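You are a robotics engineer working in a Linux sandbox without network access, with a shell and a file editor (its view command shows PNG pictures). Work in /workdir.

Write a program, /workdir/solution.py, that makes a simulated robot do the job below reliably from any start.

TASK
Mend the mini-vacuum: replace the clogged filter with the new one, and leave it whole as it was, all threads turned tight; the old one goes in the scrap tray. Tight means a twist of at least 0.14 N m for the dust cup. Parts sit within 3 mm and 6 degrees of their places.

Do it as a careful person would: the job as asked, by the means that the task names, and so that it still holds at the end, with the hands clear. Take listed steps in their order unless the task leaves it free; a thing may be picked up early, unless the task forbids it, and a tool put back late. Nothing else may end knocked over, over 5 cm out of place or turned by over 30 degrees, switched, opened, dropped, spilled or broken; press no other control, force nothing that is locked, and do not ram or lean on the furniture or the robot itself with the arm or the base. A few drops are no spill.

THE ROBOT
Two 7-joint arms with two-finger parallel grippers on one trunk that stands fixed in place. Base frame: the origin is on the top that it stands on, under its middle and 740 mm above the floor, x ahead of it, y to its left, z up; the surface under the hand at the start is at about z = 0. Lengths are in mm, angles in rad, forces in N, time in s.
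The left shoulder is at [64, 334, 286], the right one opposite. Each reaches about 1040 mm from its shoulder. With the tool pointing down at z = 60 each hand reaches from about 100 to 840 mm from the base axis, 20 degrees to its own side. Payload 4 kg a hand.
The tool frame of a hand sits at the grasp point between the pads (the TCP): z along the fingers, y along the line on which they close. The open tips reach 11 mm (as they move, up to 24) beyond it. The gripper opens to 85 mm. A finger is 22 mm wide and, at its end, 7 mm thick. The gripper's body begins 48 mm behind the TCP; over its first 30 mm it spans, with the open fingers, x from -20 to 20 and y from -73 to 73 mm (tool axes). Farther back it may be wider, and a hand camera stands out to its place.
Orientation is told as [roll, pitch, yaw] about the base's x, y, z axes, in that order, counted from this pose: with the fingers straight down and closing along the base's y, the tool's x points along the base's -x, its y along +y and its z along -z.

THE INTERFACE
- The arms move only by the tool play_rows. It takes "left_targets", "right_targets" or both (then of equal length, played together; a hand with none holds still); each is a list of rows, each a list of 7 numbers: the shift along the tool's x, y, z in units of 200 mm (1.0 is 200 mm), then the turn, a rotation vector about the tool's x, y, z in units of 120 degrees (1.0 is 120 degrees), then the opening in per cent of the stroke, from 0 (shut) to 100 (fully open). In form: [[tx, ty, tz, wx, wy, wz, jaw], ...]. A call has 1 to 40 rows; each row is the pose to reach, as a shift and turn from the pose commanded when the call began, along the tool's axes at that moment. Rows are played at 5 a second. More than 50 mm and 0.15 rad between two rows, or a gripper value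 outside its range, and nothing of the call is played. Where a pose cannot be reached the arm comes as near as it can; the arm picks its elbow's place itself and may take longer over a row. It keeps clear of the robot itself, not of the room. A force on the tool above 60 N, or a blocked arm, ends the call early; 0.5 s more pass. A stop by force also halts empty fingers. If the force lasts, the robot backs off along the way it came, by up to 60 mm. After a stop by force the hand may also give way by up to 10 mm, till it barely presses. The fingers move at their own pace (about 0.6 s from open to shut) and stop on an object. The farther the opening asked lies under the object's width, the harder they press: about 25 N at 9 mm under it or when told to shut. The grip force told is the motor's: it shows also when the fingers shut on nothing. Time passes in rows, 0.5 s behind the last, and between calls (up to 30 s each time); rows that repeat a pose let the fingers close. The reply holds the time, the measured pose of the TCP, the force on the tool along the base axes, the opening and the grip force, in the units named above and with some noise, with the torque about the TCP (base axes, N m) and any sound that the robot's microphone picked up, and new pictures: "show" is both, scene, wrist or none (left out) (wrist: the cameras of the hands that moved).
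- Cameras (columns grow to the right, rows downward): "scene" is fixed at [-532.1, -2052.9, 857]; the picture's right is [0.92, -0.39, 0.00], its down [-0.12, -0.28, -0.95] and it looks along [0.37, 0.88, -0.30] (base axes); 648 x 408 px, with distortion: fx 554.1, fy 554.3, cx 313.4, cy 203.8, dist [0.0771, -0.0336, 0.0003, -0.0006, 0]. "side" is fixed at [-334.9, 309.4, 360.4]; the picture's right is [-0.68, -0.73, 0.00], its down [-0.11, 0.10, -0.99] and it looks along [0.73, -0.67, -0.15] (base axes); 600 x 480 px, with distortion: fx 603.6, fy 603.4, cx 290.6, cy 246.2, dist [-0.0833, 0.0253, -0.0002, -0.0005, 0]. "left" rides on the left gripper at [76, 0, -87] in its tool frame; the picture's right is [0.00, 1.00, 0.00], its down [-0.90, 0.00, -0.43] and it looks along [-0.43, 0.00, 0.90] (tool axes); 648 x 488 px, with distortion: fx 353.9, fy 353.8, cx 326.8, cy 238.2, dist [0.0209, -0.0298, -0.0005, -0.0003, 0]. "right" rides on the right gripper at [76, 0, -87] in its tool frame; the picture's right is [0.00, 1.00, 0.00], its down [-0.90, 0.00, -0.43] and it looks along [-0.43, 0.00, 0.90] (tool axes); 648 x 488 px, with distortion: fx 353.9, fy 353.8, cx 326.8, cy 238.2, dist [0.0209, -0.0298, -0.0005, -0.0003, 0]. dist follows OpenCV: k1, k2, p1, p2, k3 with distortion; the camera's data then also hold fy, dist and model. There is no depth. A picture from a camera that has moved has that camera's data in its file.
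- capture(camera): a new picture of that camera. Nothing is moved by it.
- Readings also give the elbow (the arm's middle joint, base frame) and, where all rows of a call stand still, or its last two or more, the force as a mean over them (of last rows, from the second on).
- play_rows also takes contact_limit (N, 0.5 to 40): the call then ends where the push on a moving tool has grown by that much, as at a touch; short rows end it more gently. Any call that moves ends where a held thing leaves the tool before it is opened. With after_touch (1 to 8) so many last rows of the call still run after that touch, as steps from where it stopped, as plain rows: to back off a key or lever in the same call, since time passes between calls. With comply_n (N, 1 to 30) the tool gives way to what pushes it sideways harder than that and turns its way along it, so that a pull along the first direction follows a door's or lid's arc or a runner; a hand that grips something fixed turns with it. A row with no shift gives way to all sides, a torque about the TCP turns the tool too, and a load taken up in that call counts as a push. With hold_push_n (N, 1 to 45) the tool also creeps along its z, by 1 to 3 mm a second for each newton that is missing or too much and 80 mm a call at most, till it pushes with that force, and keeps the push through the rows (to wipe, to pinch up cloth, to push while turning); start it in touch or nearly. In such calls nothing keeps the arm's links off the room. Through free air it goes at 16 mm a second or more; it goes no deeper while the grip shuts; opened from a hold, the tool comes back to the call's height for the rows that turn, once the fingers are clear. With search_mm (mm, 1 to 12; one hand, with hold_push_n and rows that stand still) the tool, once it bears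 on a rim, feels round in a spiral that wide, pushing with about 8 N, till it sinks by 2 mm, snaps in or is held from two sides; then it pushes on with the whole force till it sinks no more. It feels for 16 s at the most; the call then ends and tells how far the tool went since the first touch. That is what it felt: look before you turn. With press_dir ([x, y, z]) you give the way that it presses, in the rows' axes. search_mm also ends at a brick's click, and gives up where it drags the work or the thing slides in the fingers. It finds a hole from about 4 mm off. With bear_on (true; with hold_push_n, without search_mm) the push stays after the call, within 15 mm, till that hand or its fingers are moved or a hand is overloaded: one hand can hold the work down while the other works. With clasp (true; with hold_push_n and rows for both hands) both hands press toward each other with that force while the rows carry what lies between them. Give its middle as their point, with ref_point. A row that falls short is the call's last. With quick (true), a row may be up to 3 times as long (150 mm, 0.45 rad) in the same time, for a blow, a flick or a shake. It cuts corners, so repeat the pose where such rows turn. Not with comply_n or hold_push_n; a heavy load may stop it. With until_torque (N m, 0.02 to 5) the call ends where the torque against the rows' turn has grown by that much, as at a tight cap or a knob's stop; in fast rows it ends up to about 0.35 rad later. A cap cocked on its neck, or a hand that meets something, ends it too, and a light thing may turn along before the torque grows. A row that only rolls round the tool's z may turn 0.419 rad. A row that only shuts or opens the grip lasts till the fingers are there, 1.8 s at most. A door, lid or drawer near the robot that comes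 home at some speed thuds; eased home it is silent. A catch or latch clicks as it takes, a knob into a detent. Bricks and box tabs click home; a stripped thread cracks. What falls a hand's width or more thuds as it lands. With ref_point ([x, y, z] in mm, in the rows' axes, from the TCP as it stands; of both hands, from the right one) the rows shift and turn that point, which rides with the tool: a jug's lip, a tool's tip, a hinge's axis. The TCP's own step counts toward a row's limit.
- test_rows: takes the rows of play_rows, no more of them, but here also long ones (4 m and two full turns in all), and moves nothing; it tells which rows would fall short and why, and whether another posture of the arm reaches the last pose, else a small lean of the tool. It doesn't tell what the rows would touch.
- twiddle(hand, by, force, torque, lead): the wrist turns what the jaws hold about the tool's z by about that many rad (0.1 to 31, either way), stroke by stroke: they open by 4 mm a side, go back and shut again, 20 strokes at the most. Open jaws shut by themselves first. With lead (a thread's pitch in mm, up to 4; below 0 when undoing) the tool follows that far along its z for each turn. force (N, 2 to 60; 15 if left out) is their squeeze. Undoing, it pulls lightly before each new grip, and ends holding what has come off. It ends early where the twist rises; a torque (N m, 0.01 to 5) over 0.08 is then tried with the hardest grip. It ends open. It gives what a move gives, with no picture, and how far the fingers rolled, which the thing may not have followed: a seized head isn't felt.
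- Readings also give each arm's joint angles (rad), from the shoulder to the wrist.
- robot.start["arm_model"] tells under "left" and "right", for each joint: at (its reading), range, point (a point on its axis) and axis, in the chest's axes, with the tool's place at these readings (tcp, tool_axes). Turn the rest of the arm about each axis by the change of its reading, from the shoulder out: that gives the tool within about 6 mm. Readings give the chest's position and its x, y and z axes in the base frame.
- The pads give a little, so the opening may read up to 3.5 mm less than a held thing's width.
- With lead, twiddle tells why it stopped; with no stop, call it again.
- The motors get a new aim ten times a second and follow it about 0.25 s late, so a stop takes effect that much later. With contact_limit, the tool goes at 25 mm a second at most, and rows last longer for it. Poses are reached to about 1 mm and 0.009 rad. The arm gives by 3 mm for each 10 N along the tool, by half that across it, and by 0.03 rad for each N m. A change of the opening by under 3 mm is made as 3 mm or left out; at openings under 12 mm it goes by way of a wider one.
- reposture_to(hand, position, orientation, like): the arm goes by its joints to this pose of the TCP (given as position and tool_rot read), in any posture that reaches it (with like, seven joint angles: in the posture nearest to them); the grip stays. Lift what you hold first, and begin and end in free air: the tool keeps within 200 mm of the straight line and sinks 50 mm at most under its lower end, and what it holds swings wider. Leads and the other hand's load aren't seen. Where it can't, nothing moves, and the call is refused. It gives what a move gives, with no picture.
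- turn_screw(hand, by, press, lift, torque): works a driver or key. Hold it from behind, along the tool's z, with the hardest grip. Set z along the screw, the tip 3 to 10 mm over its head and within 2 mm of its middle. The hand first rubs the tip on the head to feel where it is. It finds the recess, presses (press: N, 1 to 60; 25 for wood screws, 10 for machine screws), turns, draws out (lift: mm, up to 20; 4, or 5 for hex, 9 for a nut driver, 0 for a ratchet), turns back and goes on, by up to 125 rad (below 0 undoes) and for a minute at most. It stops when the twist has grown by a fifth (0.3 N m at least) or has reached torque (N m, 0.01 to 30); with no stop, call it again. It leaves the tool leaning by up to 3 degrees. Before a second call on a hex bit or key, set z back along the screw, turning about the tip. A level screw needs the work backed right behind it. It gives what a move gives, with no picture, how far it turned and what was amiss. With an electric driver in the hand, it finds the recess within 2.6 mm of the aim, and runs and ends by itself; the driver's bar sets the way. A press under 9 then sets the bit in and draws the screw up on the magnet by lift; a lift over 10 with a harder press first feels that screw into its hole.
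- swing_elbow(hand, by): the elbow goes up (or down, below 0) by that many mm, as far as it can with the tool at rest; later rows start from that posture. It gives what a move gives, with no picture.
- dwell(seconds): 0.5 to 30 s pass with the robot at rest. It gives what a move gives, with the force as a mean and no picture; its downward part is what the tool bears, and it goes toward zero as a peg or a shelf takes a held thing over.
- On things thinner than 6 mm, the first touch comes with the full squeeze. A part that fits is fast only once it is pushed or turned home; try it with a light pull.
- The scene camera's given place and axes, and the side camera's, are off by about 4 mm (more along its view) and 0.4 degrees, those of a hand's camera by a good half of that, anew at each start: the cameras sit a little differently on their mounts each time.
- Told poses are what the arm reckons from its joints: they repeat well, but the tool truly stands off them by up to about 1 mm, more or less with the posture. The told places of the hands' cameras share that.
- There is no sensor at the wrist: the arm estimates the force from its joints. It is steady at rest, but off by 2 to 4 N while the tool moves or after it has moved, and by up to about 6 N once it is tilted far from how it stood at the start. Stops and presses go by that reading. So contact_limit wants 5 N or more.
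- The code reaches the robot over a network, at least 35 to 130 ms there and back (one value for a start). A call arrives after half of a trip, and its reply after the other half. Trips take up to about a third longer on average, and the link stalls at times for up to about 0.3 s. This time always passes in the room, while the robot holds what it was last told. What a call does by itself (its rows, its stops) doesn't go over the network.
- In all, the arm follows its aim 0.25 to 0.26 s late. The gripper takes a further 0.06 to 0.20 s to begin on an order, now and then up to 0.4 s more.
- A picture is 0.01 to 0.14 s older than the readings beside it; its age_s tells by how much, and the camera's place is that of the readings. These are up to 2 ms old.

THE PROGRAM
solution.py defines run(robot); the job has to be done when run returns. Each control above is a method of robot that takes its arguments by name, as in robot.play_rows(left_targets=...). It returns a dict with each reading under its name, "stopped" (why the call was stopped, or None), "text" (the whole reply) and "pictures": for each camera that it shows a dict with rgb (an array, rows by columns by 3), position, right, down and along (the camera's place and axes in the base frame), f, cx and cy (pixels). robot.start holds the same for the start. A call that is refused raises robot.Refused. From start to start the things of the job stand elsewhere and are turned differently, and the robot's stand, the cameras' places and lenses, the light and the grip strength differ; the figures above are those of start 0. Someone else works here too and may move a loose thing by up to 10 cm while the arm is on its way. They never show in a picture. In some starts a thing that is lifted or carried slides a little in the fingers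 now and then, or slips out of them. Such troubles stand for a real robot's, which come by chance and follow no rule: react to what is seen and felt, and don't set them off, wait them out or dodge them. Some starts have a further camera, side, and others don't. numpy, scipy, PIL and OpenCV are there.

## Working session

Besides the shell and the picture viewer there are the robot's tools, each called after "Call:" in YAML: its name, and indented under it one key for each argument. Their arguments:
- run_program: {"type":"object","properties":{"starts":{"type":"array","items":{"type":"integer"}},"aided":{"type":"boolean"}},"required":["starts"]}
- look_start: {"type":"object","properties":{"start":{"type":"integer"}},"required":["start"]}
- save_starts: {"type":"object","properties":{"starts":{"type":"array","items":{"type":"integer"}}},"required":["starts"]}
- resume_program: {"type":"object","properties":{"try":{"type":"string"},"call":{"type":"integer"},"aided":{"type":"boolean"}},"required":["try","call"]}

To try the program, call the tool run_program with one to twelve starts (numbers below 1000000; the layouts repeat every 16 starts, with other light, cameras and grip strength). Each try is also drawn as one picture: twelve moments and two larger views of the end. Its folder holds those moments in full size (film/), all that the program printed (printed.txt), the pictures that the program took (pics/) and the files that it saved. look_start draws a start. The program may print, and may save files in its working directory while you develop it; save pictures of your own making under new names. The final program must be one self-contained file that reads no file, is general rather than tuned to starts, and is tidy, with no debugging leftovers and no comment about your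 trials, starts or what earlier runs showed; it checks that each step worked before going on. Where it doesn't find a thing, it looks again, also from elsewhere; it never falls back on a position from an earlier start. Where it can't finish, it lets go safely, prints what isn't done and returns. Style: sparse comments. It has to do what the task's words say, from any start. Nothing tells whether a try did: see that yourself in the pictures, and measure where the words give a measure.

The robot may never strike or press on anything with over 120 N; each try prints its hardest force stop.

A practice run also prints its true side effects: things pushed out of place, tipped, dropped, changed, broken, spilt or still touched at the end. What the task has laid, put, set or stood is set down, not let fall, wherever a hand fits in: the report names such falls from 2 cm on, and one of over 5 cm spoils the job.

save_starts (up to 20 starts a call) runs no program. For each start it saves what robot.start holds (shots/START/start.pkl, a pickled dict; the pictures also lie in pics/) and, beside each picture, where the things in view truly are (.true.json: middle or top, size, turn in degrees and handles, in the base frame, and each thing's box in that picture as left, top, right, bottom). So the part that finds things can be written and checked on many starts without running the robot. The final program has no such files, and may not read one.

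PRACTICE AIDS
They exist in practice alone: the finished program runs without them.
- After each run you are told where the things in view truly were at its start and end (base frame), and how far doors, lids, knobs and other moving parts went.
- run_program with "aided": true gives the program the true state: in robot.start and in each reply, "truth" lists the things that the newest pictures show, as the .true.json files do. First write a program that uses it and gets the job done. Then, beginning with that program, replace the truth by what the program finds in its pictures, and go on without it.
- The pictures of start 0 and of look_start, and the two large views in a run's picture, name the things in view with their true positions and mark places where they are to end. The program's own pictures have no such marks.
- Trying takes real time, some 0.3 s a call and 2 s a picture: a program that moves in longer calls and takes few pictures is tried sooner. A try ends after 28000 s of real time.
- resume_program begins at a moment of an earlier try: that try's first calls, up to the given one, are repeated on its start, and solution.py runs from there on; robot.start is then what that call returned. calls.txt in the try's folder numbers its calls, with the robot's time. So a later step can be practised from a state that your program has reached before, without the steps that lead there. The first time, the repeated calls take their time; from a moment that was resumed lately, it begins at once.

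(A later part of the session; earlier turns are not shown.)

```bash
cd /workdir && cat src/core.py src/parts.py
```

```text
"""Replace the filter of the mini-vacuum.

The left hand keeps the motor unit from spinning, the right hand does the rest and looks with its camera.
A pose is (x, y, z, yaw, tilt): the jaws always close level, and a positive tilt swings the fingers toward yaw.
"""
from dataclasses import dataclass

import cv2
import numpy as np
from scipy.optimize import least_squares
from scipy.spatial.transform import Rotation

DEG = np.pi / 180
UP = np.array([0.0, 0.0, 1.0])
LEVEL = np.eye(3)[:2]
DOWNWARD = np.diag([-1.0, 1.0, -1.0])
UPPER_ARM, FOREARM, WRIST = 421.0, 314.0, 309.5
GATE = 85.0


class Trouble(Exception):
    """A step did not work."""


class Dropped(Trouble):
    """The part has left the fingers."""


def wrap(angle):
    return (angle + np.pi) % (2 * np.pi) - np.pi


def unit(v):
    return v / np.maximum(np.linalg.norm(v, axis=-1, keepdims=True), 1e-9)


def dot(a, b):
    return (a * b).sum(-1)


def axes(pose):
    """Tool axes of poses, as columns."""
    c, s = np.cos(pose[..., 3]), np.sin(pose[..., 3])
    ct, st = np.cos(pose[..., 4]), np.sin(pose[..., 4])
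    return np.stack([np.stack([-ct * c, -ct * s, -st], -1), np.stack([-s, c, 0 * s], -1),
                     np.stack([st * c, st * s, -ct], -1)], -1)


def shifted(pose, by):
    return pose + np.r_[by, 0, 0]


def raised(pose, by):
    return shifted(pose, by * UP)


def cylinder(foot, radius, height, axis=UP):
    def distance(p):
        along = (p - foot) @ axis
        across = np.sqrt(np.maximum(dot(p - foot, p - foot) - along ** 2, 0))
        return np.maximum(across - radius, np.maximum(along - height, -along))
    return distance


def block(middle, size, yaw=0.0, ramp=False, hollow=False):
    """A box on the table; a ramp rises along its x, a hollow one is only its walls."""
    c, s = np.cos(yaw), np.sin(yaw)

    def distance(p):
        dx, dy = p[..., 0] - middle[0], p[..., 1] - middle[1]
        x, y = c * dx + s * dy, c * dy - s * dx
        side = np.maximum(abs(x) - size[0] / 2, abs(y) - size[1] / 2)
        gap = np.maximum(np.maximum(side, -side - 4) if hollow else side, p[..., 2] - size[2])
        if ramp:
            gap = np.maximum(gap, (p[..., 2] * size[0] - (x + size[0] / 2) * size[2]) / np.hypot(size[0], size[2]))
        return gap
    return distance


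def balls(centres, radii):
    def distance(p):
        square = dot(p, p)[..., None] - 2 * p @ centres.T + dot(centres, centres)
        return (np.sqrt(np.maximum(square, 0)) - radii).min(-1)
    return distance


def fingertip(opening):
    return np.interp(opening, [0, 26, 56, 70, 85], [24, 23.5, 21, 17, 11])


def hand_balls(opening):
    """The gripper with its camera and wrist as balls (x, y, z, radius) in the tool frame."""
    half, tip = opening / 2, fingertip(opening)
    shape = [(0, 0, -85, 37), (50, 0, -102, 20), (-38, 0, -100, 25), (58, 0, -150, 26)]
    shape += [(x, 0, z, 16) for x in (73, 90) for z in (-91, -106)]
    shape += [(0, 0, z, 38) for z in (-115, -145, -175)] + [(0, 0, z, 44) for z in (-215, -260, -305)]
    for side in (-1, 1):
        shape += [(x, side * (half + 6), tip - back, 7.5) for x in (-5, 5) for back in (7, 18, 29)]
        shape += [(0, side * (half + 14), tip - 47, 19), (0, side * (half / 2 + 36), tip - 72, 19),
                  (0, side * (half / 4 + 45), -80, 19), (56, side * 23, -150, 26), (22, side * 23, -150, 26)]
    return np.array(shape, float)


class Hand:
    """One arm: its readings, its reach and its moves."""

    def __init__(self, robot, side):
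        self.robot, self.side = robot, side
        start = robot.start
        base = np.array(start["arm_model"][side]["point"][0]) + start["chest position"]
        self.shoulder = np.array([base[0], base[1], start["chest position"][2]])
        self.read(start)
        self.jaw = self.opening

    def read(self, reply, aim=None):
        """Take in a reply; aim is the pose commanded, if the call got there."""
        self.reply = reply
        position = np.array(reply[self.side + "_position"], float)
        self.rotation = Rotation.from_euler("xyz", reply[self.side + "_tool_rot"]).as_matrix() @ DOWNWARD
        _, y, z = self.rotation.T
        yaw = np.arctan2(-y[0], y[1])
        self.pose = self.unwound(np.r_[position, yaw, np.arctan2(z[0] * np.cos(yaw) + z[1] * np.sin(yaw), -z[2])])
        self.opening = reply[self.side + "_opening"]
        self.force = np.array(reply[self.side + "_ft_force"])
        self.aim = self.pose.copy() if aim is None else aim.copy()
        self.aim_rotation = self.rotation if aim is None else axes(aim)

    def posture(self, pose):
        """Elbow, wrist and the wrist's three angles, with the elbow up."""
        tool = axes(pose)
        wrist = pose[..., :3] - WRIST * tool[..., 2]
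        reach = wrist - self.shoulder
        span = np.linalg.norm(reach, axis=-1)
        out = unit(reach * [1, 1, 0])
        rise = np.arcsin(reach[..., 2] / span) + np.arccos(
            np.clip((UPPER_ARM ** 2 + span ** 2 - FOREARM ** 2) / (2 * UPPER_ARM * span), -1, 1))
        elbow = self.shoulder + UPPER_ARM * (np.cos(rise)[..., None] * out + np.sin(rise)[..., None] * UP)
        fore, level = unit(wrist - elbow), np.cross(UP, out)
        hinge = unit(np.cross(fore, tool[..., 2]) + 0.02 * level)
        bent_over = pose[..., 4] < -1 if self.side == "left" else dot(hinge, level) < 0
        hinge = hinge * np.where(bent_over, -1, 1)[..., None]
        swivel = np.arccos(np.clip(dot(hinge, level), -1, 1))
        bend = np.arccos(np.clip(dot(fore, tool[..., 2]), -1, 1))
        roll = np.arctan2(dot(np.cross(hinge, tool[..., 1]), tool[..., 2]), -dot(hinge, tool[..., 1]))
        rough = pose[..., 3] - np.arctan2(out[..., 1], out[..., 0]) - np.pi
        return elbow, wrist, swivel, bend, rough + wrap(roll - rough)

    def unwound(self, poses):
        """The same poses with the yaw that the last joint reaches them at."""
        poses = np.array(poses, float)
        roll = self.posture(poses)[4]
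        poses[..., 3] += wrap(roll) - roll
        return poses

    def strain(self, poses):
        """How awkward poses are for the arm; infinite where it cannot take them."""
        _, wrist, swivel, bend, roll = self.posture(poses)
        span = np.linalg.norm(wrist - self.shoulder, axis=-1)
        cost = 0.1 * roll ** 2 + np.maximum(abs(roll) - 2, 0) * 3 + np.maximum(285 - span, 0) / 25
        if self.side == "right":
            cost += swivel ** 2 * np.where(bend < 0.6, 2, 0.5)
        return np.where((span > 254) & (span < 715) & (bend < 1.95) & (abs(roll) < 2.85), cost, np.inf)

    def body(self, poses, opening, load=None):
        """Centres and radii of the balls that make up forearm, hand and load."""
        shape = hand_balls(opening)
        if load is not None:
            shape = np.vstack([shape, load])
        centres = poses[..., None, :3] + shape[:, :3] @ np.swapaxes(axes(poses), -1, -2)
        elbow, wrist = self.posture(poses)[:2]
        links = [wrist + (elbow - wrist) * share for share in (0.2, 0.4, 0.6, 0.8, 1.0)]
        return np.concatenate([centres, np.stack(links, -2)], -2), np.r_[shape[:, 3], [48] * len(links)]

    def rows(self, poses, jaw):
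        turns = Rotation.from_matrix(self.aim_rotation.T @ axes(poses)).as_rotvec()
        for before, turn in zip(turns, turns[1:]):
            if np.linalg.norm(turn - before) > np.pi:
                turn -= 2 * np.pi * unit(turn)
        shifts = (poses[:, :3] - self.aim[:3]) @ self.aim_rotation / 200
        return np.c_[shifts, turns / (120 * DEG), np.full(len(poses), min(jaw / 0.85, 100))].tolist()

    def holds(self):
        return self.opening > 10 and self.reply[self.side + "_finger_force"] > 0.5

    def play(self, poses, jaw=None, **options):
        """Play poses as rows; returns why they were cut short, or None."""
        self.jaw = self.jaw if jaw is None else jaw
        while len(poses):
            batch = poses[:40]
            reply = self.robot.play_rows(**{self.side + "_targets": self.rows(batch, self.jaw)}, **options)
            stop = reply["stopped"] or ("out of reach" if "out of reach" in reply["text"] else None)
            self.read(reply, None if stop or "hold_push_n" in options else batch[-1])
            if stop and not ("left the tool" in stop and self.holds()):
                return stop
            done = np.linalg.norm((batch - self.pose) * [1, 1, 1, 200, 200], axis=1).argmin() + 1 if stop else 40
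            poses = poses[done:]
        return None

    def steps(self, pose, step=30.0, turn=0.13, rest=0):
        change = pose - self.aim
        count = int(max(1, np.ceil(np.linalg.norm(change[:3]) / step), np.ceil(np.hypot(*change[3:]) / turn)))
        return self.aim + np.r_[np.arange(1, count + 1) / count, np.ones(rest)][:, None] * change

    def move(self, pose, step=30.0, turn=0.13, rest=0, **options):
        return self.play(self.steps(pose, step, turn, rest), **options)

    def trim(self, pose, within=0.8):
        """In free air, take out the error that is left at a pose."""
        if np.linalg.norm(self.pose[:2] - pose[:2]) > within:
            middle = (self.pose + self.aim) / 2
            self.aim = np.r_[middle[:3], self.aim[3:]]
            self.move(pose, rest=1)

    def grip(self, jaw):
        self.play(self.aim[None], jaw)
        return self.opening

    def call(self, name, **arguments):
        reply = getattr(self.robot, name)(hand=self.side, **arguments)
        self.read(reply)
        return reply

    def can_follow(self, poses):
        some = poses[np.unique(np.linspace(0, len(poses) - 1, 40).round().astype(int))]
        reply = self.robot.test_rows(**{self.side + "_targets": self.rows(some, self.jaw)})
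        return "fall short" not in reply["text"]

    def line(self, a, b):
        """Poses from a to b, swinging round the arm's own base."""
        ends = np.array([a, b], float)
        reach = ends[:, :2] - self.shoulder[:2]
        ends[:, 0], ends[:, 1] = np.hypot(*reach.T), np.arctan2(reach[:, 1], reach[:, 0])
        change = ends[1] - ends[0]
        length = np.linalg.norm([change[0], change[1] * ends[:, 0].max(), change[2]])
        count = int(max(1, np.ceil(length / 28), np.ceil(np.hypot(*change[3:]) / 0.13)))
        poses = ends[0] + np.arange(1, count + 1)[:, None] / count * change
        poses[:, :2] = self.shoulder[:2] + poses[:, :1] * np.c_[np.cos(poses[:, 1]), np.sin(poses[:, 1])]
        return poses


def clearance(hand, poses, opening, solids, load=None):
    """Least distance from the arm at each pose to the solids and the table."""
    centres, radii = hand.body(poses, opening, load)
    least = (centres[..., 2] - radii).min(-1) + 2
    for solid in solids:
        least = np.minimum(least, (solid(centres) - radii).min(-1))
    return least


def routes(hand, goal, solids, load=None):
    """Clear ways for the hand to a pose, low and short ones first."""
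    start = hand.aim
    opening = max(hand.jaw, hand.opening)
    at_ends = clearance(hand, np.array([start, goal]), opening, solids, load) - 1.5
    ways = [[]]
    for height in (170, 220, 270, 320, 370, 420):
        ups = []
        for end in (start, goal):
            rise, back = max(height - end[2], 0), -axes(end)[:, 2]
            ups.append([raised(end, rise)] + ([shifted(end, back * rise / back[2])] if 0.4 < back[2] < 0.99 else []))
        ways += [[a, b] for a in ups[0] for b in ups[1]]
    dice = np.random.default_rng(0)
    for _ in range(150):
        via = (start + goal) / 2 + dice.normal(size=5) * [90, 90, 0, 0.6, 0.2]
        via[2] = dice.uniform(250, 450)
        lift = dice.uniform(0, 1, 2) * np.maximum(via[2] - [start[2], goal[2]], 0)
        ways.append([raised(start, lift[0]), via, raised(goal, lift[1])])
    for margin in (25, 12):
        for way in ways:
            stops = [start] + way + [goal]
            poses = np.vstack([hand.line(a, b) for a, b in zip(stops, stops[1:]) if abs(a - b).max() > 1e-6] or [goal])
            away = [np.linalg.norm(poses[:, :3] - end[:3], axis=1) for end in (start, goal)]
            need = np.minimum(margin, np.minimum(at_ends[0] + away[0] / 8, at_ends[1] + away[1] / 8))
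            if np.isfinite(hand.strain(poses[away[0] > 20])).all() and (
                    clearance(hand, poses, opening, solids, load) >= need).all():
                yield poses


@dataclass(eq=False)
class Part:
    """A round part: its measures, and where it is believed to be."""
    name: str
    radius: float
    height: float
    seat: float
    grip: float
    colour: str
    foot: np.ndarray = None
    axis: np.ndarray = None
    fitted: bool = False

    def solids(self):
        shapes = [cylinder(self.foot, self.radius, self.height + (9 if self.colour == "dark" else 0), self.axis)]
        return shapes + ([cylinder(self.foot, 16, 131, self.axis)] if self.colour == "dark" else [])

    def load(self, foot, axis):
        """Balls along the part."""
        heights = np.linspace(self.radius * 0.7, self.height - self.radius * 0.7, 4)
        return np.c_[foot + heights[:, None] * axis, np.full(4, self.radius * 1.15)]


def bench(stand):
    """The stand, and keep-out volumes round its work strip: other stations, leaflets and the wall."""
    x, y = stand
    foot = np.array([x, y, 0.0])
    return [cylinder(foot, 46, 14), cylinder(foot, 38, 52), block(stand, (132, 26, 14)),
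            block((x + 40, y + 350), (320, 396, 58)), block((x + 80, y + 209), (178, 80, 88)),
            block((x, y - 435), (400, 400, 58)), block((x + 105, y - 460), (193, 430, 268), ramp=True),
            block((x + 290, y + 170), (193, 1040, 268), ramp=True), block((x + 550, y), (200, 3000, 2000))]


def trunk():
    mast = unit(np.array([-0.25, 0.0, 1.0]))
    return [cylinder(np.zeros(3), 56, 130), cylinder(90 * UP, 45, 900, mast)]
```

```bash
cd /workdir && cat src/job.py
```

```text
YAWS = np.arange(0, 360, 6) * DEG
TILTS = np.array([0, 10, -10, 20, -20, 30, -30, 40, -40, 50, -50]) * DEG
HOLD_HEIGHT, HOLD_TILT, HOLD_SHORT = 102.0, -78 * DEG, 7.0
PITCH, TURNS = 4.0, 1.5


def spread(points, yaws, tilts):
    """All poses with these TCP points, yaws and tilts."""
    points = np.atleast_2d(points)
    index, yaw, tilt = (grid.ravel() for grid in np.meshgrid(np.arange(len(points)), yaws, tilts, indexing="ij"))
    return np.c_[points[index], yaw, tilt]


class Job:
    def __init__(self, robot):
        self.robot = robot
        self.left, self.right = Hand(robot, "left"), Hand(robot, "right")
        self.cup = Part("dust cup", 28, 77, 118, 85, "dark")
        self.shroud = Part("mesh shroud", 21.5, 60, 118, 42, "orange")
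        self.sleeve = Part("foam sleeve", 18, 44, 118, 40, "blue")
        self.old = Part("clogged filter", 13, 60, 110, 50, "brown")
        self.new = Part("new filter", 13, 60, 110, 50, "white")
        self.parts = [self.cup, self.shroud, self.sleeve, self.old, self.new]
        self.stand = self.tray = self.held = self.in_hand = None
        self.holding_motor = False
        self.eyes = Eyes(robot)

    # ---- planning

    def solids(self, hand, without=(), other_arm=True, motor=True):
        other = self.left if hand is self.right else self.right
        found = trunk() + [cylinder(hand.shoulder * [1, 1, 0], 57, 330)]
        if other_arm:
            found.append(balls(*other.body(other.pose, other.opening)))
        if self.stand is None:
            return found + [block((400, -200), (500, 900, 268))]
        found += bench(self.stand)
        if motor:
            found.append(cylinder(np.r_[self.stand, 0], 28, 129))
        if self.tray is not None:
            found.append(block(self.tray[:2], (122, 102, 31), self.tray[2], hollow=True))
        for part in self.parts:
            if part.foot is not None and part is not self.held and part not in without:
                found += part.solids()
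        return found

    def rate(self, poses, opening, solids, least=5.0):
        """Cost of working at each pose, coming down from above; infinite where it won't do."""
        hand = self.right
        cost = np.maximum(hand.strain(poses), hand.strain(raised(poses, GATE)))
        fine = np.flatnonzero(np.isfinite(cost))
        for batch in np.array_split(fine, len(fine) // 500 + 1):
            room = np.min([clearance(hand, raised(poses[batch], up), opening, solids) for up in (0, 40, GATE)], 0)
            cost[batch] += np.where(room < least, np.inf, 3 * np.exp(-np.maximum(room - least, 0) / 9))
        return cost + 2 * poses[:, 4] ** 2 + 0.8 * (abs(poses[:, 4]) > 0.05)

    def at_stand(self, part, poses):
        """Cost of poses on the vacuum's axis, where the fingers work close to the neck."""
        fitted = [other for other in self.parts if other.fitted] + [part]
        cost = self.rate(poses, 2 * part.radius + 18, self.solids(self.right, fitted, motor=False), least=0)
        low = poses[:, 2] - 23.5 * np.cos(poses[:, 4]) - 11 * abs(np.sin(poses[:, 4]))
        return np.where(low > 131, cost, np.inf)

    def grasps(self, part):
        """Poses to grip a standing part at, with their cost."""
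        tilts = TILTS[:1] if part is self.cup else TILTS
        poses = self.right.unwound(spread(part.foot + part.grip * UP, YAWS, tilts))
        if part.fitted:
            return poses, self.at_stand(part, poses)
        shallow = poses - 7 * np.c_[np.cos(poses[:, 3]), np.sin(poses[:, 3]), np.zeros((len(poses), 3))]
        shallow = shallow[poses[:, 4] > 0.5]
        extra = np.r_[np.zeros(len(poses)), np.full(len(shallow), 1.5)]
        poses = np.vstack([poses, shallow])
        return poses, self.rate(poses, 2 * part.radius + 18, self.solids(self.right, [part])) + extra

    def placings(self, feet, in_hand, yaws=YAWS):
        """Poses that stand a part, held that way, upright with its foot at these points."""
        foot, axis = in_hand
        poses = spread(feet, yaws, [np.arctan2(-axis[0], -axis[2])])
        poses[:, :3] -= axes(poses) @ foot
        return self.right.unwound(poses)

    def tray_spots(self):
        c, s = np.cos(self.tray[2]), np.sin(self.tray[2])
        offsets = np.array([(x, y) for x in (0, -14, 14, -27, 27) for y in (0, -16, 16)])
        return np.c_[self.tray[:2] + offsets @ [[c, s], [-s, c]], np.full(len(offsets), 4.0)], offsets

    def scrap_placings(self, part, in_hand):
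        feet, offsets = self.tray_spots()
        poses = self.placings(feet, in_hand)
        cost = self.rate(poses, 2 * part.radius + 18, self.solids(self.right, [part]))
        return poses, cost + np.repeat(np.linalg.norm(offsets, axis=1), len(YAWS)) / 30

    def parking_placings(self, part, in_hand):
        """Poses that stand a part on bare table, away from everything that is needed later."""
        x, y = np.meshgrid(np.arange(-170, 190, 14), np.arange(-205, 125, 14))
        feet = np.c_[self.stand + np.c_[x.ravel(), y.ravel()], np.zeros(x.size)]
        solids = self.solids(self.right, [part])
        apart = np.min([solid(feet + 8 * UP) for solid in solids], 0) - part.radius
        if self.tray is not None:
            apart = np.minimum(apart, block(self.tray[:2], (122, 102, 31), self.tray[2])(feet) - part.radius)
        keep = (apart > 14) & self.eyes.bare(feet, part.radius + 6)
        feet, apart = feet[keep], apart[keep]
        crowding = 2 * np.exp(-apart / 20)
        for other in self.parts:
            if other is not part and other.foot is not None:
                crowding += (9 if other is self.new else 3) * np.exp(-np.linalg.norm(feet[:, :2] - other.foot[:2], axis=1) / 55)
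        if self.tray is not None:
            crowding += 5 * np.exp(-np.linalg.norm(feet[:, :2] - self.tray[:2], axis=1) / 55)
        yaws = YAWS[::4]
        poses = self.placings(feet, in_hand, yaws)
        return poses, self.rate(poses, 2 * part.radius + 18, solids, least=10) + np.repeat(crowding, len(yaws))

    def fit_placings(self, part, in_hand):
        poses = self.placings(np.r_[self.stand, part.seat], in_hand)
        return poses, self.at_stand(part, poses)

    def choose_grasp(self, part, placings):
        """Grasps in order of merit, with the tilt chosen so that the part can be put where it goes."""
        poses, cost = self.grasps(part)
        total = np.full(len(poses), np.inf)
        for tilt in TILTS:
            same = abs(poses[:, 4] - tilt) < 1e-6
            if cost[same].min(initial=np.inf) < (np.inf if np.isinf(total.min()) else cost.min() + 1.5):
                tool = axes(np.array([0, 0, 0, 0, tilt]))
                total[same] = cost[same] + placings(part, (-part.grip * tool[2], tool[2]))[1].min(initial=np.inf)
        return poses, total

    # ---- moving

    def load(self):
        return None if self.held is None else self.held.load(*self.in_hand)

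    def travel(self, hand, goal, then=None):
        """Go to a pose by a clear way, if the arm can, and can go on from there to a further pose."""
        load = self.load() if hand is self.right else None
        for _, poses in zip(range(5), routes(hand, goal, self.solids(hand), load)):
            if hand.can_follow(poses if then is None else np.vstack([poses, hand.line(goal, then)])):
                stop = hand.play(poses)
                if hand is self.right:
                    self.check_held()
                if stop:
                    raise Trouble(f"the {hand.side} arm was stopped on its way: {stop}")
                return True
        return False

    def go_above(self, poses, cost):
        """Go to the gate above the best of these poses that can be reached."""
        cost = cost.copy()
        for _ in range(8):
            if not np.isfinite(cost).any():
                break
            best = poses[np.argmin(cost)]
            if self.travel(self.right, raised(best, GATE), then=best):
                return best
            cost += 2 * np.exp(-np.linalg.norm((poses - best) / [30, 30, 30, 0.4, 0.2], axis=1))
            cost[(poses == best).all(1)] = np.inf
        raise Trouble("no clear way for the right hand")

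    def check_held(self):
        if self.held is not None and not self.right.holds():
            part, self.held = self.held, None
            part.foot = None
            raise Dropped(f"the {part.name} slipped out of the fingers")

    def look(self):
        return self.eyes.view(self.right)

    # ---- the left hand

    def ready_left(self):
        """Bend the left wrist over, so that it can grip from the side with its camera on top."""
        left = self.left
        if not self.travel(left, left.unwound([440, 230, 450, 165 * DEG, -30 * DEG])):
            raise Trouble("the left arm cannot get out of the way")
        self.waiting = left.unwound([530, 190, 440, 160 * DEG, HOLD_TILT])
        turn = Rotation.from_matrix(axes(self.waiting) @ DOWNWARD).as_euler("xyz")
        left.call("reposture_to", position=self.waiting[:3].tolist(), orientation=turn.tolist(),
                  like=[0.25, 0.1, 0.0, 2.2, 0.2, -0.8, 0.0])

    def hold_motor(self):
        if self.holding_motor:
            return
        left = self.left
        poses = left.unwound(spread(np.r_[self.stand, HOLD_HEIGHT], np.arange(40, 125, 5) * DEG, [HOLD_TILT]))
        ahead = axes(poses)[:, :, 2]
        poses[:, :3] -= HOLD_SHORT * ahead
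        gates = poses - np.c_[40 * ahead - 45 * UP, np.zeros((len(poses), 2))]
        solids = self.solids(left, [part for part in self.parts if part.fitted], other_arm=False, motor=False)
        room = np.min([clearance(left, poses + share * (gates - poses), 85, solids) for share in (0, 0.5, 1)], 0)
        cost = left.strain(poses) + np.exp(-room / 8) + (poses[:, 3] - 70 * DEG) ** 2
        for best in np.argsort(cost)[:4]:
            if room[best] > -2 and self.travel(left, gates[best], then=poses[best]):
                break
        else:
            raise Trouble("the left hand cannot get at the motor unit")
        self.left_gate = gates[best]
        left.move(poses[best], step=5, rest=1, contact_limit=10)
        left.trim(poses[best])
        self.holding_motor = True
        if abs(left.grip(0) - 55) > 4:
            raise Trouble("the left hand has not got hold of the motor unit")

    def release_motor(self):
        if self.holding_motor:
            self.left.grip(85)
            self.holding_motor = False
            self.left.move(self.left_gate, step=15)
            if not self.travel(self.left, self.waiting):
                raise Trouble("the left arm cannot get out of the way")

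    # ---- the right hand

    def survey(self):
        for pose in ([240, -300, 380, 45 * DEG, 0], [310, -330, 380, 105 * DEG, 0], [350, -240, 380, 180 * DEG, 0], [270, -130, 380, 265 * DEG, 0]):
            if self.travel(self.right, self.right.unwound(pose)):
                self.look()
        self.stand = self.eyes.find_stand()
        self.tray = self.eyes.find_tray()
        self.eyes.find(self.new)
        for part in (self.cup, self.shroud, self.sleeve, self.old):
            part.foot, part.axis, part.fitted = np.r_[self.stand, part.seat], UP, True

    def calibrate(self):
        for roll in (1.6, -0.5, -2.6):
            self.go_above(*self.wound(roll))
            self.look()

    def grasp(self, part, plan):
        right = self.right
        right.jaw = 2 * part.radius + 18
        for _ in range(5):
            pose = self.go_above(*plan())
            believed = part.foot
            self.look()
            if not self.eyes.find(part):
                raise Dropped(f"the {part.name} is not where it was")
            if np.linalg.norm(part.foot - believed) < 5:
                break
        else:
            raise Trouble(f"the {part.name} does not stay put")
        pose = shifted(pose, (part.foot - believed) * [1, 1, 0])
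        right.move(raised(pose, 42), step=15)
        if right.move(pose, step=5, contact_limit=8):
            raise Trouble(f"the fingers met something beside the {part.name}")
        right.grip(32.5 if part is self.sleeve and not part.fitted else 0)
        if abs(right.opening - 2 * part.radius) > 4 or not right.holds():
            raise Trouble(f"the fingers missed the {part.name}")
        self.held = part
        self.feel_in_hand()

    def feel_in_hand(self):
        self.look()
        self.in_hand = self.eyes.in_hand(self.held, self.right)

    def lift(self):
        right = self.right
        top = raised(right.aim, GATE)
        stop = right.move(raised(right.aim, 15), step=5, contact_limit=12)
        self.check_held()
        if stop:
            raise Trouble(f"the {self.held.name} is stuck")
        self.held.fitted = False
        right.move(top, step=12)
        self.check_held()
        self.feel_in_hand()

    def lower(self, poses, cost):
        """Bring the held part down to the best of these poses till it touches; returns how far short it is."""
        right = self.right
        planned = self.go_above(poses, cost)
        foot = planned[:3] + axes(planned) @ self.in_hand[0]
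        self.feel_in_hand()
        pose = self.placings(foot, self.in_hand, [planned[3]])[0]
        free = 12 if foot[2] < 50 else 28 if self.held is self.new else 66
        right.move(raised(pose, free), step=15, rest=1)
        if foot[2] > 50:
            right.trim(raised(pose, free))
        stop = right.move(raised(pose, -4), step=2 if foot[2] < 50 else 3, contact_limit=6)
        self.check_held()
        return foot, right.pose[2] - pose[2]

    def let_go(self, foot):
        part, right = self.held, self.right
        right.grip(2 * part.radius + 18)
        self.held, part.foot, part.axis = None, foot, UP
        right.move(raised(right.aim, GATE), step=12)
        self.look()
        if not self.eyes.find(part) or np.linalg.norm(part.foot - foot) > 5:
            raise Dropped(f"the {part.name} did not stay where it was put")

    def put(self, part, placings):
        foot, short = self.lower(*placings(part, self.in_hand))
        if short > 3:
            self.right.play(np.array([self.right.aim] * 2), hold_push_n=8, search_mm=4)
        self.let_go(foot)

    def transfer(self, part, placings):
        self.grasp(part, lambda: self.choose_grasp(part, placings))
        self.lift()
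        self.put(part, placings)
        part.fitted = placings == self.fit_placings

    def wound(self, roll):
        """Poses on the cup in which the last joint stands near this angle."""
        poses, cost = self.grasps(self.cup)
        return poses, np.where(np.isinf(cost), np.inf, abs(self.right.posture(poses)[4] - roll))

    def twist(self, angle, height, **options):
        """Turn the held cup, whose foot is at this height, along its thread; returns the angle turned."""
        right, way, turned = self.right, np.sign(angle), 0.0
        while abs(angle - turned) > DEG:
            room = 2.7 - way * right.posture(right.aim)[4]
            if room < min(1, abs(angle - turned)):
                right.grip(68)
                back = way * min(5.4 - room, abs(angle - turned) + 0.5)
                level = height + self.cup.grip + turned * PITCH / (2 * np.pi)
                right.move(np.r_[self.stand, level, right.aim[3] - back, 0], turn=0.41)
                right.grip(0)
                continue
            stroke, begin = way * min(room, abs(angle - turned)), right.aim
            stop = right.move(begin + [0, 0, stroke * PITCH / (2 * np.pi), stroke, 0], turn=0.3, **options)
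            turned += right.aim[3] - begin[3]
            if stop:
                break
        return turned

    def unscrew(self):
        self.hold_motor()
        self.grasp(self.cup, lambda: self.wound(-2.6))
        self.stand = self.cup.foot[:2]
        self.twist(2 * np.pi * TURNS + 50 * DEG, self.cup.seat)
        self.feel_in_hand()
        self.lift()
        self.put(self.cup, self.parking_placings)
        self.release_motor()

    def screw_on(self):
        self.hold_motor()
        self.grasp(self.cup, lambda: self.choose_grasp(self.cup, self.fit_placings))
        self.lift()
        foot, short = self.lower(*self.fit_placings(self.cup, self.in_hand))
        if short > 7.5:
            self.right.play(np.array([self.right.aim] * 2), hold_push_n=8, search_mm=3)
        print("short", short, "turned", self.twist(-2 * np.pi * TURNS + 45 * DEG, self.cup.seat + 6, until_torque=0.3) / DEG)
        reply = self.right.call("twiddle", by=14, force=25, lead=PITCH, torque=0.22)
        self.let_go(foot)
        self.cup.fitted = True
        self.release_motor()

    def run(self):
        self.ready_left()
        self.survey()
        self.calibrate()
        self.unscrew()
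        self.transfer(self.shroud, self.parking_placings)
        self.transfer(self.sleeve, self.parking_placings)
        self.transfer(self.old, self.scrap_placings)
        for part in (self.new, self.sleeve, self.shroud):
            self.transfer(part, self.fit_placings)
        self.screw_on()


def run(robot):
    Job(robot).run()
```

```bash
cd /workdir && cat src/sight.py src/truth_eyes.py src/dev.py
```

```text
# Hue as log(r/g) and log(b/g) with its leeway, then the range of brightness; the bare table is (0, 0) and 1.
COLOURS = {"white": (-0.03, 0.07, 0.04, 0.3, 9), "pale": (-0.02, 0.05, 0.045, 0.3, 9), "tan": (0.05, -0.05, 0.05, 0.2, 0.95),
           "brown": (0.11, -0.1, 0.15, 0, 0.33), "dark": (-0.05, 0.11, 0.13, 0, 0.52),
           "orange": (0.53, -0.4, 0.22, 0, 9), "blue": (-0.57, 0.6, 0.3, 0, 9), "red": (0.8, 0, 0.3, 0, 9),
           "table": (0, 0, 0.04, 0.4, 9)}


def camera_axes(picture):
    return np.array([picture[key] for key in ("right", "down", "along")], float).T


def table_colour(pictures):
    pixels = np.vstack([cv2.blur(p["rgb"], (3, 3))[:300:4, ::4].reshape(-1, 3) for p in pictures]) + 1.0
    hue = np.log(pixels[:, ::2] / pixels[:, 1:2])
    keep = (abs(hue) < 0.35).all(1) & (pixels[:, 1] > np.percentile(pixels[:, 1], 40))
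    for leeway in (0.06, 0.03):
        keep &= (abs(hue - np.median(hue[keep], 0)) < leeway).all(1)
    return np.median(pixels[keep], 0)


def sample(image, pixels):
    flat = pixels.reshape(-1, pixels.shape[-2], 2).astype(np.float32)
    return cv2.remap(image, flat, None, cv2.INTER_LINEAR).reshape(pixels.shape[:-1] + image.shape[2:])


class View:
    """A picture from a hand's camera, with maps of its edges and colours."""

    def __init__(self, picture, mount, opening):
        self.picture, self.opening, self.maps = picture, opening, {}
        self.told = camera_axes(picture)
        self.tool = self.told @ mount[1].T
        self.tcp = picture["position"] - self.tool @ mount[0]
        self.correct(np.zeros(6))

    def correct(self, error):
        """Correct the camera's told place by a shift and a turn in its own axes."""
        self.eye = self.picture["position"] + self.told @ error[:3]
        self.frame = self.told @ Rotation.from_rotvec(error[3:]).as_matrix()

    def project(self, points):
        p = self.picture
        local = (points - self.eye) @ self.frame
        x, y = np.moveaxis(np.clip(local[..., :2] / np.maximum(local[..., 2:], 1), -1.3, 1.3), -1, 0)
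        k1, k2, p1, p2, k3 = p["dist"]
        square = x * x + y * y
        gain = 1 + square * (k1 + square * (k2 + square * k3))
        return np.stack([p["f"] * (x * gain + 2 * p1 * x * y + p2 * (square + 2 * x * x)) + p["cx"],
                         p["fy"] * (y * gain + 2 * p2 * x * y + p1 * (square + 2 * y * y)) + p["cy"]], -1)

    def develop(self, white):
        light = np.log(self.picture["rgb"].astype(np.float32) / white.astype(np.float32) + 0.25)
        grey = light.mean(-1)
        tensor = 0
        for channel, blur in ((grey, 0.9), (1.5 * (light[..., 0] - grey), 1.3), (1.5 * (light[..., 2] - grey), 1.3)):
            dy, dx = np.gradient(cv2.GaussianBlur(channel, (0, 0), blur))
            tensor = tensor + np.dstack([dx * dx - dy * dy, 2 * dx * dy, dx * dx + dy * dy])
        self.edges = tensor[..., :2] / (cv2.dilate(tensor[..., 2], np.ones((5, 5))) + 0.013 ** 2)[..., None]
        smooth = cv2.GaussianBlur(self.picture["rgb"].astype(np.float32), (0, 0), 1.2) / white.astype(np.float32) + 0.01
        self.hue, self.brightness = np.log(smooth[..., ::2] / smooth[..., 1:2]), smooth[..., 1]
        self.clear = self.beside_fingers()

    def beside_fingers(self):
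        clear = np.zeros(self.brightness.shape, np.float32)
        clear[3:-40, 3:-3] = 1
        half, tip = self.opening / 2, fingertip(self.opening)
        boxes = [(11.5, (half, half + 9), (tip - 40, tip)), (12, (half + 6, half + 15), (tip - 50, tip - 9)),
                 (20, (half + 3, half + 26), (tip - 62, tip - 38)), (20, (half / 2 + 6, half / 2 + 48), (-80, tip - 56))]
        for side in (-1, 1):
            for width, ys, zs in boxes:
                corners = np.array([(x, side * y, z) for x in (-width, width) for y in ys for z in zs])
                outline = cv2.convexHull(self.project(self.tcp + corners @ self.tool.T).round().astype(np.int32))
                cv2.fillConvexPoly(clear, outline, 0)
        return cv2.erode(clear, np.ones((3, 3)))

    def colour(self, name):
        if name not in self.maps:
            red, blue, leeway, least, most = COLOURS[name]
            off = np.hypot(self.hue[..., 0] - red, self.hue[..., 1] - blue) / leeway
            lit = np.clip(np.minimum(self.brightness - least + 0.1, most + 0.1 - self.brightness) * 10, 0, 1)
            self.maps[name] = (lit / (1 + off ** 6)).astype(np.float32)
        return self.maps[name]

    def soft_edges(self, blur):
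        if blur and blur not in self.maps:
            self.maps[blur] = cv2.GaussianBlur(self.edges, (0, 0), blur) * float(np.hypot(1, blur))
        return self.maps[blur] if blur else self.edges


class Lathe:
    """The look of a round thing. Its profile runs from the middle of the top round the outside; each row gives
    a ring's radius, height and weight as an edge, then the colour and outline weight of the face after it."""

    def __init__(self, *profile, oval=(1, 1)):
        self.stretch = np.r_[oval, 1]
        corners = np.array([row[:2] for row in profile], float)
        run = np.diff(corners, axis=0)
        normals = unit(np.c_[-run[:, 1], run[:, 0]])
        rings, outlines, patches = [], [], []
        for i, (radius, height, weight, colour, outline) in enumerate(profile):
            before, after = normals[max(i - 1, 0)], normals[min(i, len(normals) - 1)]
            if weight:
                rings += [(radius, height, angle, weight, *before, *after) for angle in np.arange(-174, 180, 12) * DEG]
            if outline:
                count = int(np.clip(np.linalg.norm(run[i]) / 6, 1, 6))
                outlines += [(*(corners[i] + run[i] * (k + 0.5) / count), side, outline, *after)
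                             for k in range(count) for side in (-1, 1)]
            if colour:
                patches += [(*(corners[i] + run[i] * share), angle, list(COLOURS).index(colour), *after)
                            for share in (0.3, 0.75) for angle in np.arange(-160, 180, 40) * DEG]
        self.rings, self.outlines, self.patches = (np.array(rows, float).T for rows in (rings, outlines, patches))

    def seen_from(self, feet, ups, eye):
        """The eye's place beside each placement, a map into the base frame, and how squarely faces are seen."""
        rise = dot(eye - feet, ups)[:, None]
        toward = eye - feet - rise * ups
        out = np.linalg.norm(toward, axis=1)[:, None] + 1e-6
        frames = np.stack([unit(toward), np.cross(ups, unit(toward)), ups], 1)

        def place(x, y, z):
            return np.stack(np.broadcast_arrays(x, y, z + 0 * out), -1) * self.stretch @ frames

        def facing(r, h, angle, nr, nh):
            return (nr * (out * np.cos(angle) - r) + nh * (rise - h)) / np.hypot(out, rise - h)

        return out, rise, place, facing

    def edges(self, feet, ups, eye):
        """For each placement: points on its edges, their directions and their weights."""
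        out, rise, place, facing = self.seen_from(feet, ups, eye)
        r, h, angle, weight, *normals = self.rings
        front = np.maximum(facing(r, h, angle, *normals[:2]), facing(r, h, angle, *normals[2:]))
        rings = (place(r * np.cos(angle), r * np.sin(angle), h), place(-np.sin(angle), np.cos(angle), 0),
                 weight * np.clip(front * 12, 0, 1))
        r, h, side, weight, nr, nh = self.outlines
        cos = (r - nh / nr * (rise - h)) / out
        sin = side * np.sqrt(np.maximum(1 - cos ** 2, 0))
        outlines = place(r * cos, r * sin, h), place(nh * cos, nh * sin, -nr), weight * (abs(cos) < 0.9)
        points, tangents, weights = (np.hstack(pair) for pair in zip(rings, outlines))
        return feet[:, None] + points, tangents, weights

    def spots(self, feet, ups, eye):
        """For each placement: points on its faces, their colours and their weights."""
        _, _, place, facing = self.seen_from(feet, ups, eye)
        r, h, angle, colour, nr, nh = self.patches
        return (feet[:, None] + place(r * np.cos(angle), r * np.sin(angle), h), colour.astype(int),
                np.clip(facing(r, h, angle, nr, nh) * 3 - 0.2, 0, 1))


class TrayLook:
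    """The rim and the inside of the scrap tray, placed by its middle and the direction of its long side."""

    def edges(self, feet, ways, eye):
        steps = np.linspace(-0.85, 0.85, 12)
        rim = np.array([(60 * s, 50 * side, 30, 1, 0, 0) for s in steps for side in (-1, 1)]
                       + [(60 * side, 50 * s, 30, 0, 1, 0) for s in steps for side in (-1, 1)])
        frames = np.stack([ways, np.cross(UP, ways), 0 * ways + UP], 1)
        return feet[:, None] + rim[:, :3] @ frames, rim[:, 3:] @ frames, np.ones((len(feet), len(rim)))

    def spots(self, feet, ways, eye):
        inside = np.array([(56 * x, 46 * y, 30) for x in np.linspace(-1, 1, 5) for y in np.linspace(-1, 1, 5)])
        frames = np.stack([ways, np.cross(UP, ways), 0 * ways + UP], 1)
        return feet[:, None] + inside @ frames, np.full(25, list(COLOURS).index("red")), np.ones((len(feet), 25))


def in_sight(view, points, pixels, screens):
    """Whether points are free of the fingers and, going by the first placement, of the screening solids."""
    seen = sample(view.clear, pixels)
    if screens:
        rays = points[0, :, None] + unit(view.eye - points[0])[:, None] * np.arange(3, 150, 4)[:, None]
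        seen *= np.min([screen(rays) for screen in screens], (0, 2)) > 0
    return seen


def edge_match(view, look, feet, ups, blur, screens):
    """How well the edges of placements agree with a picture, and the share of them that is in sight."""
    points, tangents, weights = look.edges(feet, ups, view.eye)
    pixels = view.project(points)
    dx, dy = np.moveaxis(unit(view.project(points + 0.5 * tangents) - pixels), -1, 0)
    edge = sample(view.soft_edges(blur), pixels)
    seen = weights * in_sight(view, points, pixels, screens)
    along = edge[..., 0] * (dy * dy - dx * dx) - 2 * edge[..., 1] * dx * dy
    return dot(seen, along) / (seen.sum(1) + 2), seen.sum(1) / weights.sum(1)


def colour_match(view, look, feet, ups, screens=()):
    points, colours, weights = look.spots(feet, ups, view.eye)
    pixels = view.project(points)
    seen = weights * in_sight(view, points, pixels, screens)
    agree = sum(dot(seen[:, colours == c], sample(view.colour(list(COLOURS)[c]), pixels[:, colours == c]))
                for c in set(colours))
    return agree / (seen.sum(1) + 0.5)


def best_views(scores):
    """Of several views, the worst third may have had something in the way."""
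    return np.sort(scores, 0)[-((2 * len(scores) + 2) // 3):].mean(0)


def likeness(views, look, feet, ups, blur=0, screens=()):
    """One score for each placement: 0.6 or more for a true match, under 0.4 for chance."""
    scores = []
    for view in views:
        edges, share = edge_match(view, look, feet, ups, blur, screens)
        scores.append((edges + 0.15) * (colour_match(view, look, feet, ups, screens) + 0.3) * np.minimum(share / 0.3, 1))
    return best_views(scores)


def fit(views, look, foot, up, shifts, turns=(), pivot=None, screens=()):
    """The best placement near a guess, within about these shifts and these turns round a pivot; and its score."""
    ways = np.vstack([np.c_[shifts, np.zeros((len(shifts), 3))]] + [np.r_[0, 0, 0, turn] for turn in turns])
    pivot = foot if pivot is None else pivot
    reach = np.linalg.norm(shifts, axis=1).max() * views[0].picture["f"] / np.linalg.norm(views[0].eye - foot)
    dice, count = np.random.default_rng(1), 100 * len(ways)
    elite, scatter = np.zeros((1, len(ways))), np.eye(len(ways)) * 0.6
    while True:
        parents = elite[(dice.random(count) ** 2 * len(elite)).astype(int)]
        tries = np.vstack([elite, parents + dice.normal(size=parents.shape) @ scatter])
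        moves = tries @ ways
        turned = Rotation.from_rotvec(moves[:, 3:])
        feet, ups = pivot + turned.apply(foot - pivot) + moves[:, :3], turned.apply(up)
        gap = reach / count ** (1 / len(ways))
        scores = likeness(views, look, feet, ups, 3 if gap > 6 else 1.5 if gap > 2.5 else 0, screens)
        order = np.argsort(0.02 * dot(tries, tries) - scores)
        if reach < 0.8:
            return feet[order[0]], ups[order[0]], scores[order[0]]
        elite = tries[order[:count // 16]]
        spread = 0.1 * scatter.T @ scatter + 0.25 * np.cov(elite.T)
        scatter, reach = np.linalg.cholesky(spread).T, reach * 0.55


def search(views, look, feet, ups, middle=0.0):
    """The best of many placements, refined on its level; middle is where along its axis the thing turns."""
    ups = np.broadcast_to(ups, feet.shape)
    batches = np.array_split(np.arange(len(feet)), len(feet) // 4000 + 1)
    hues = np.concatenate([best_views([colour_match(view, look, feet[i], ups[i]) for view in views]) for i in batches])
    keep = np.argsort(-hues)[:4000]
    keep = keep[hues[keep] > 0.3]
    found = [(None, None, 0.0)]
    if len(keep):
        feet, ups = feet[keep], ups[keep]
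        scores = likeness(views, look, feet, ups, 1.5)
        for _ in range(8):
            best = np.argmax(scores)
            if scores[best] < 0.4 * found[-1][2] or scores[best] <= 0:
                break
            turns = [0.15 * UP] if abs(ups[best, 2]) < 0.9 else []
            found.append(fit(views, look, feet[best], ups[best], 5 * LEVEL, turns, feet[best] + middle * ups[best]))
            found.sort(key=lambda placement: placement[2])
            scores[(np.linalg.norm(feet - feet[best], axis=1) < 12) & (ups @ ups[best] > 0.9)] = 0
    return found[-1]


class Eyes:
    def __init__(s, robot): s.robot=robot; s.truth={}; s.now={}
    def view(s, hand):
        r=s.robot.capture(camera=hand.side); s.now={t['name']:t for t in r['truth']}; s.truth.update(s.now)
    def bare(s, feet, radius): return np.ones(len(feet),bool)
    def find_stand(s): return np.array(s.truth['vacuum motor unit']['centre'][:2])
    def find_tray(s): t=s.truth['scrap tray']; return np.r_[t['centre'][:2],t['yaw']*DEG]
    def get(s,part):
        t=s.truth.get(part.name)
        if t is None: return None
        if t['tilt']>15: raise Trouble(f'tipped {t}')
        return np.r_[t['centre'][:2],t['foot_top_z'][0]]
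    def find(s, part):
        f=s.get(part)
        if f is None: return False
        if part.fitted or f[2]>100: f[2]=part.seat
        part.foot,part.axis=f,UP
        return True
    def in_hand(s, part, hand):
        f=s.get(part); R=axes(hand.pose); foot=R.T@(f-hand.pose[:3]); foot[1]=0
        print('   in hand',part.name,foot.round(1),s.truth[part.name]['tilt'])
        return foot,R.T@UP


# ---------------- dev shim
import json as _json, time as _time, traceback as _tb, sys as _sys
class _Log:
    def __init__(s, robot):
        s._r=robot; s.start=robot.start; s.Refused=robot.Refused; s.n=0; s.shots={}; s.was={}; s.t=0
    def __getattr__(s, name):
        f=getattr(s._r,name)
        def g(**kw):
            who=[]; fr=_sys._getframe(1)
            while fr is not None and len(who)<12:
                if fr.f_code.co_name not in('play','move','call','g','run','view','look','<listcomp>','can_follow','<module>','_run') and fr.f_code.co_filename==_sys._getframe(0).f_code.co_filename: who.append(fr.f_code.co_name)
                fr=fr.f_back
            who='<'.join(who[:2])
            try: r=f(**kw)
            except s.Refused as e:
                print(f'REFUSED {name} {who}: {e}'); raise
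            s.n+=1
            if name=='capture':
                s.shots[s.n]={'who':who,'truth':r.get('truth'),'cam':kw['camera'],'reply':s.last,'note':dict(NOTE)}
                ch=[]
                for t in r.get('truth') or []:
                    if 'centre' not in t: continue
                    o=s.was.get(t['name']); s.was[t['name']]=t
                    if o is not None and (np.abs(np.subtract(o['centre'],t['centre'])).max()>1.5 or abs(o['tilt']-t['tilt'])>1) and 'cloth' not in t['name'] and ('nozzle' not in t['name'] or t['tilt']>3):
                        ch.append(f"{t['name']} {[int(x) for x in t['centre']]} y{t['yaw']:.0f} t{t['tilt']}")
                print(f'{s.n} PIC {who}', '; '.join(ch))
            elif name=='test_rows':
                if 'fall short' in r['text']: print(f"{s.n} test {who}: {r['text'][:200]}")
            else:
                h=kw.get('hand') or ('left' if 'left_targets' in kw else 'right'); s.t=r['t']
                s.last={k:v for k,v in r.items() if k.startswith(('left_','right_'))}
                extra=[x for x in r['text'].split('\n') if not x.startswith(('left_','right_','chest','t:')) and 'joints allow' not in x]
                f1=lambda v:' '.join(f'{x:.1f}' for x in v); f2=lambda v:' '.join(f'{x:.2f}' for x in v)
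                print(f"{s.n} t{r['t']:.0f} {h[0].upper()} {'' if name=='play_rows' else name} {who} p[{f1(r[h+'_position'])}] r[{f2(r[h+'_tool_rot'])}] F[{f1(r[h+'_ft_force'])}] o{r[h+'_opening']} ff{r[h+'_finger_force']} q7 {r[h+'_joint angles'][6]:.1f}", *[x.replace('the force on the tool changed by as much as was asked','TOUCH').split('; the commanded pose')[0] for x in extra])
            return r
        return g
NOTE={}
_run=run
def run(robot):
    L=_Log(robot); t0=_time.time(); c0=_time.process_time(); out=_sys.stdout; _sys.stdout=open('log.txt','w'); err=''
    try: _run(L)
    except Exception as e:
        _tb.print_exc(file=_sys.stdout); err=repr(e)[:150]
        try:
            if L.last['right_position'][2]<330: L.play_rows(right_targets=[[0,0,-.1*k,0,0,0,min(100,L.last['right_opening']/.85)] for k in range(1,6)])
            for c in('right','left','scene'): L.capture(camera=c)
        except Exception: pass
    _json.dump(L.shots,open('shots.json','w'))
    _sys.stdout.close(); _sys.stdout=out
    said=[x.strip()[:110] for x in open('log.txt') if x[0].isalpha() and not x.startswith(('Traceback','short'))]
    print(f'calls {L.n} sim {L.t:.0f} real {_time.time()-t0:.0f} cpu {_time.process_time()-c0:.0f}',err,' | '.join(said[-4:]) if not err else '')
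```

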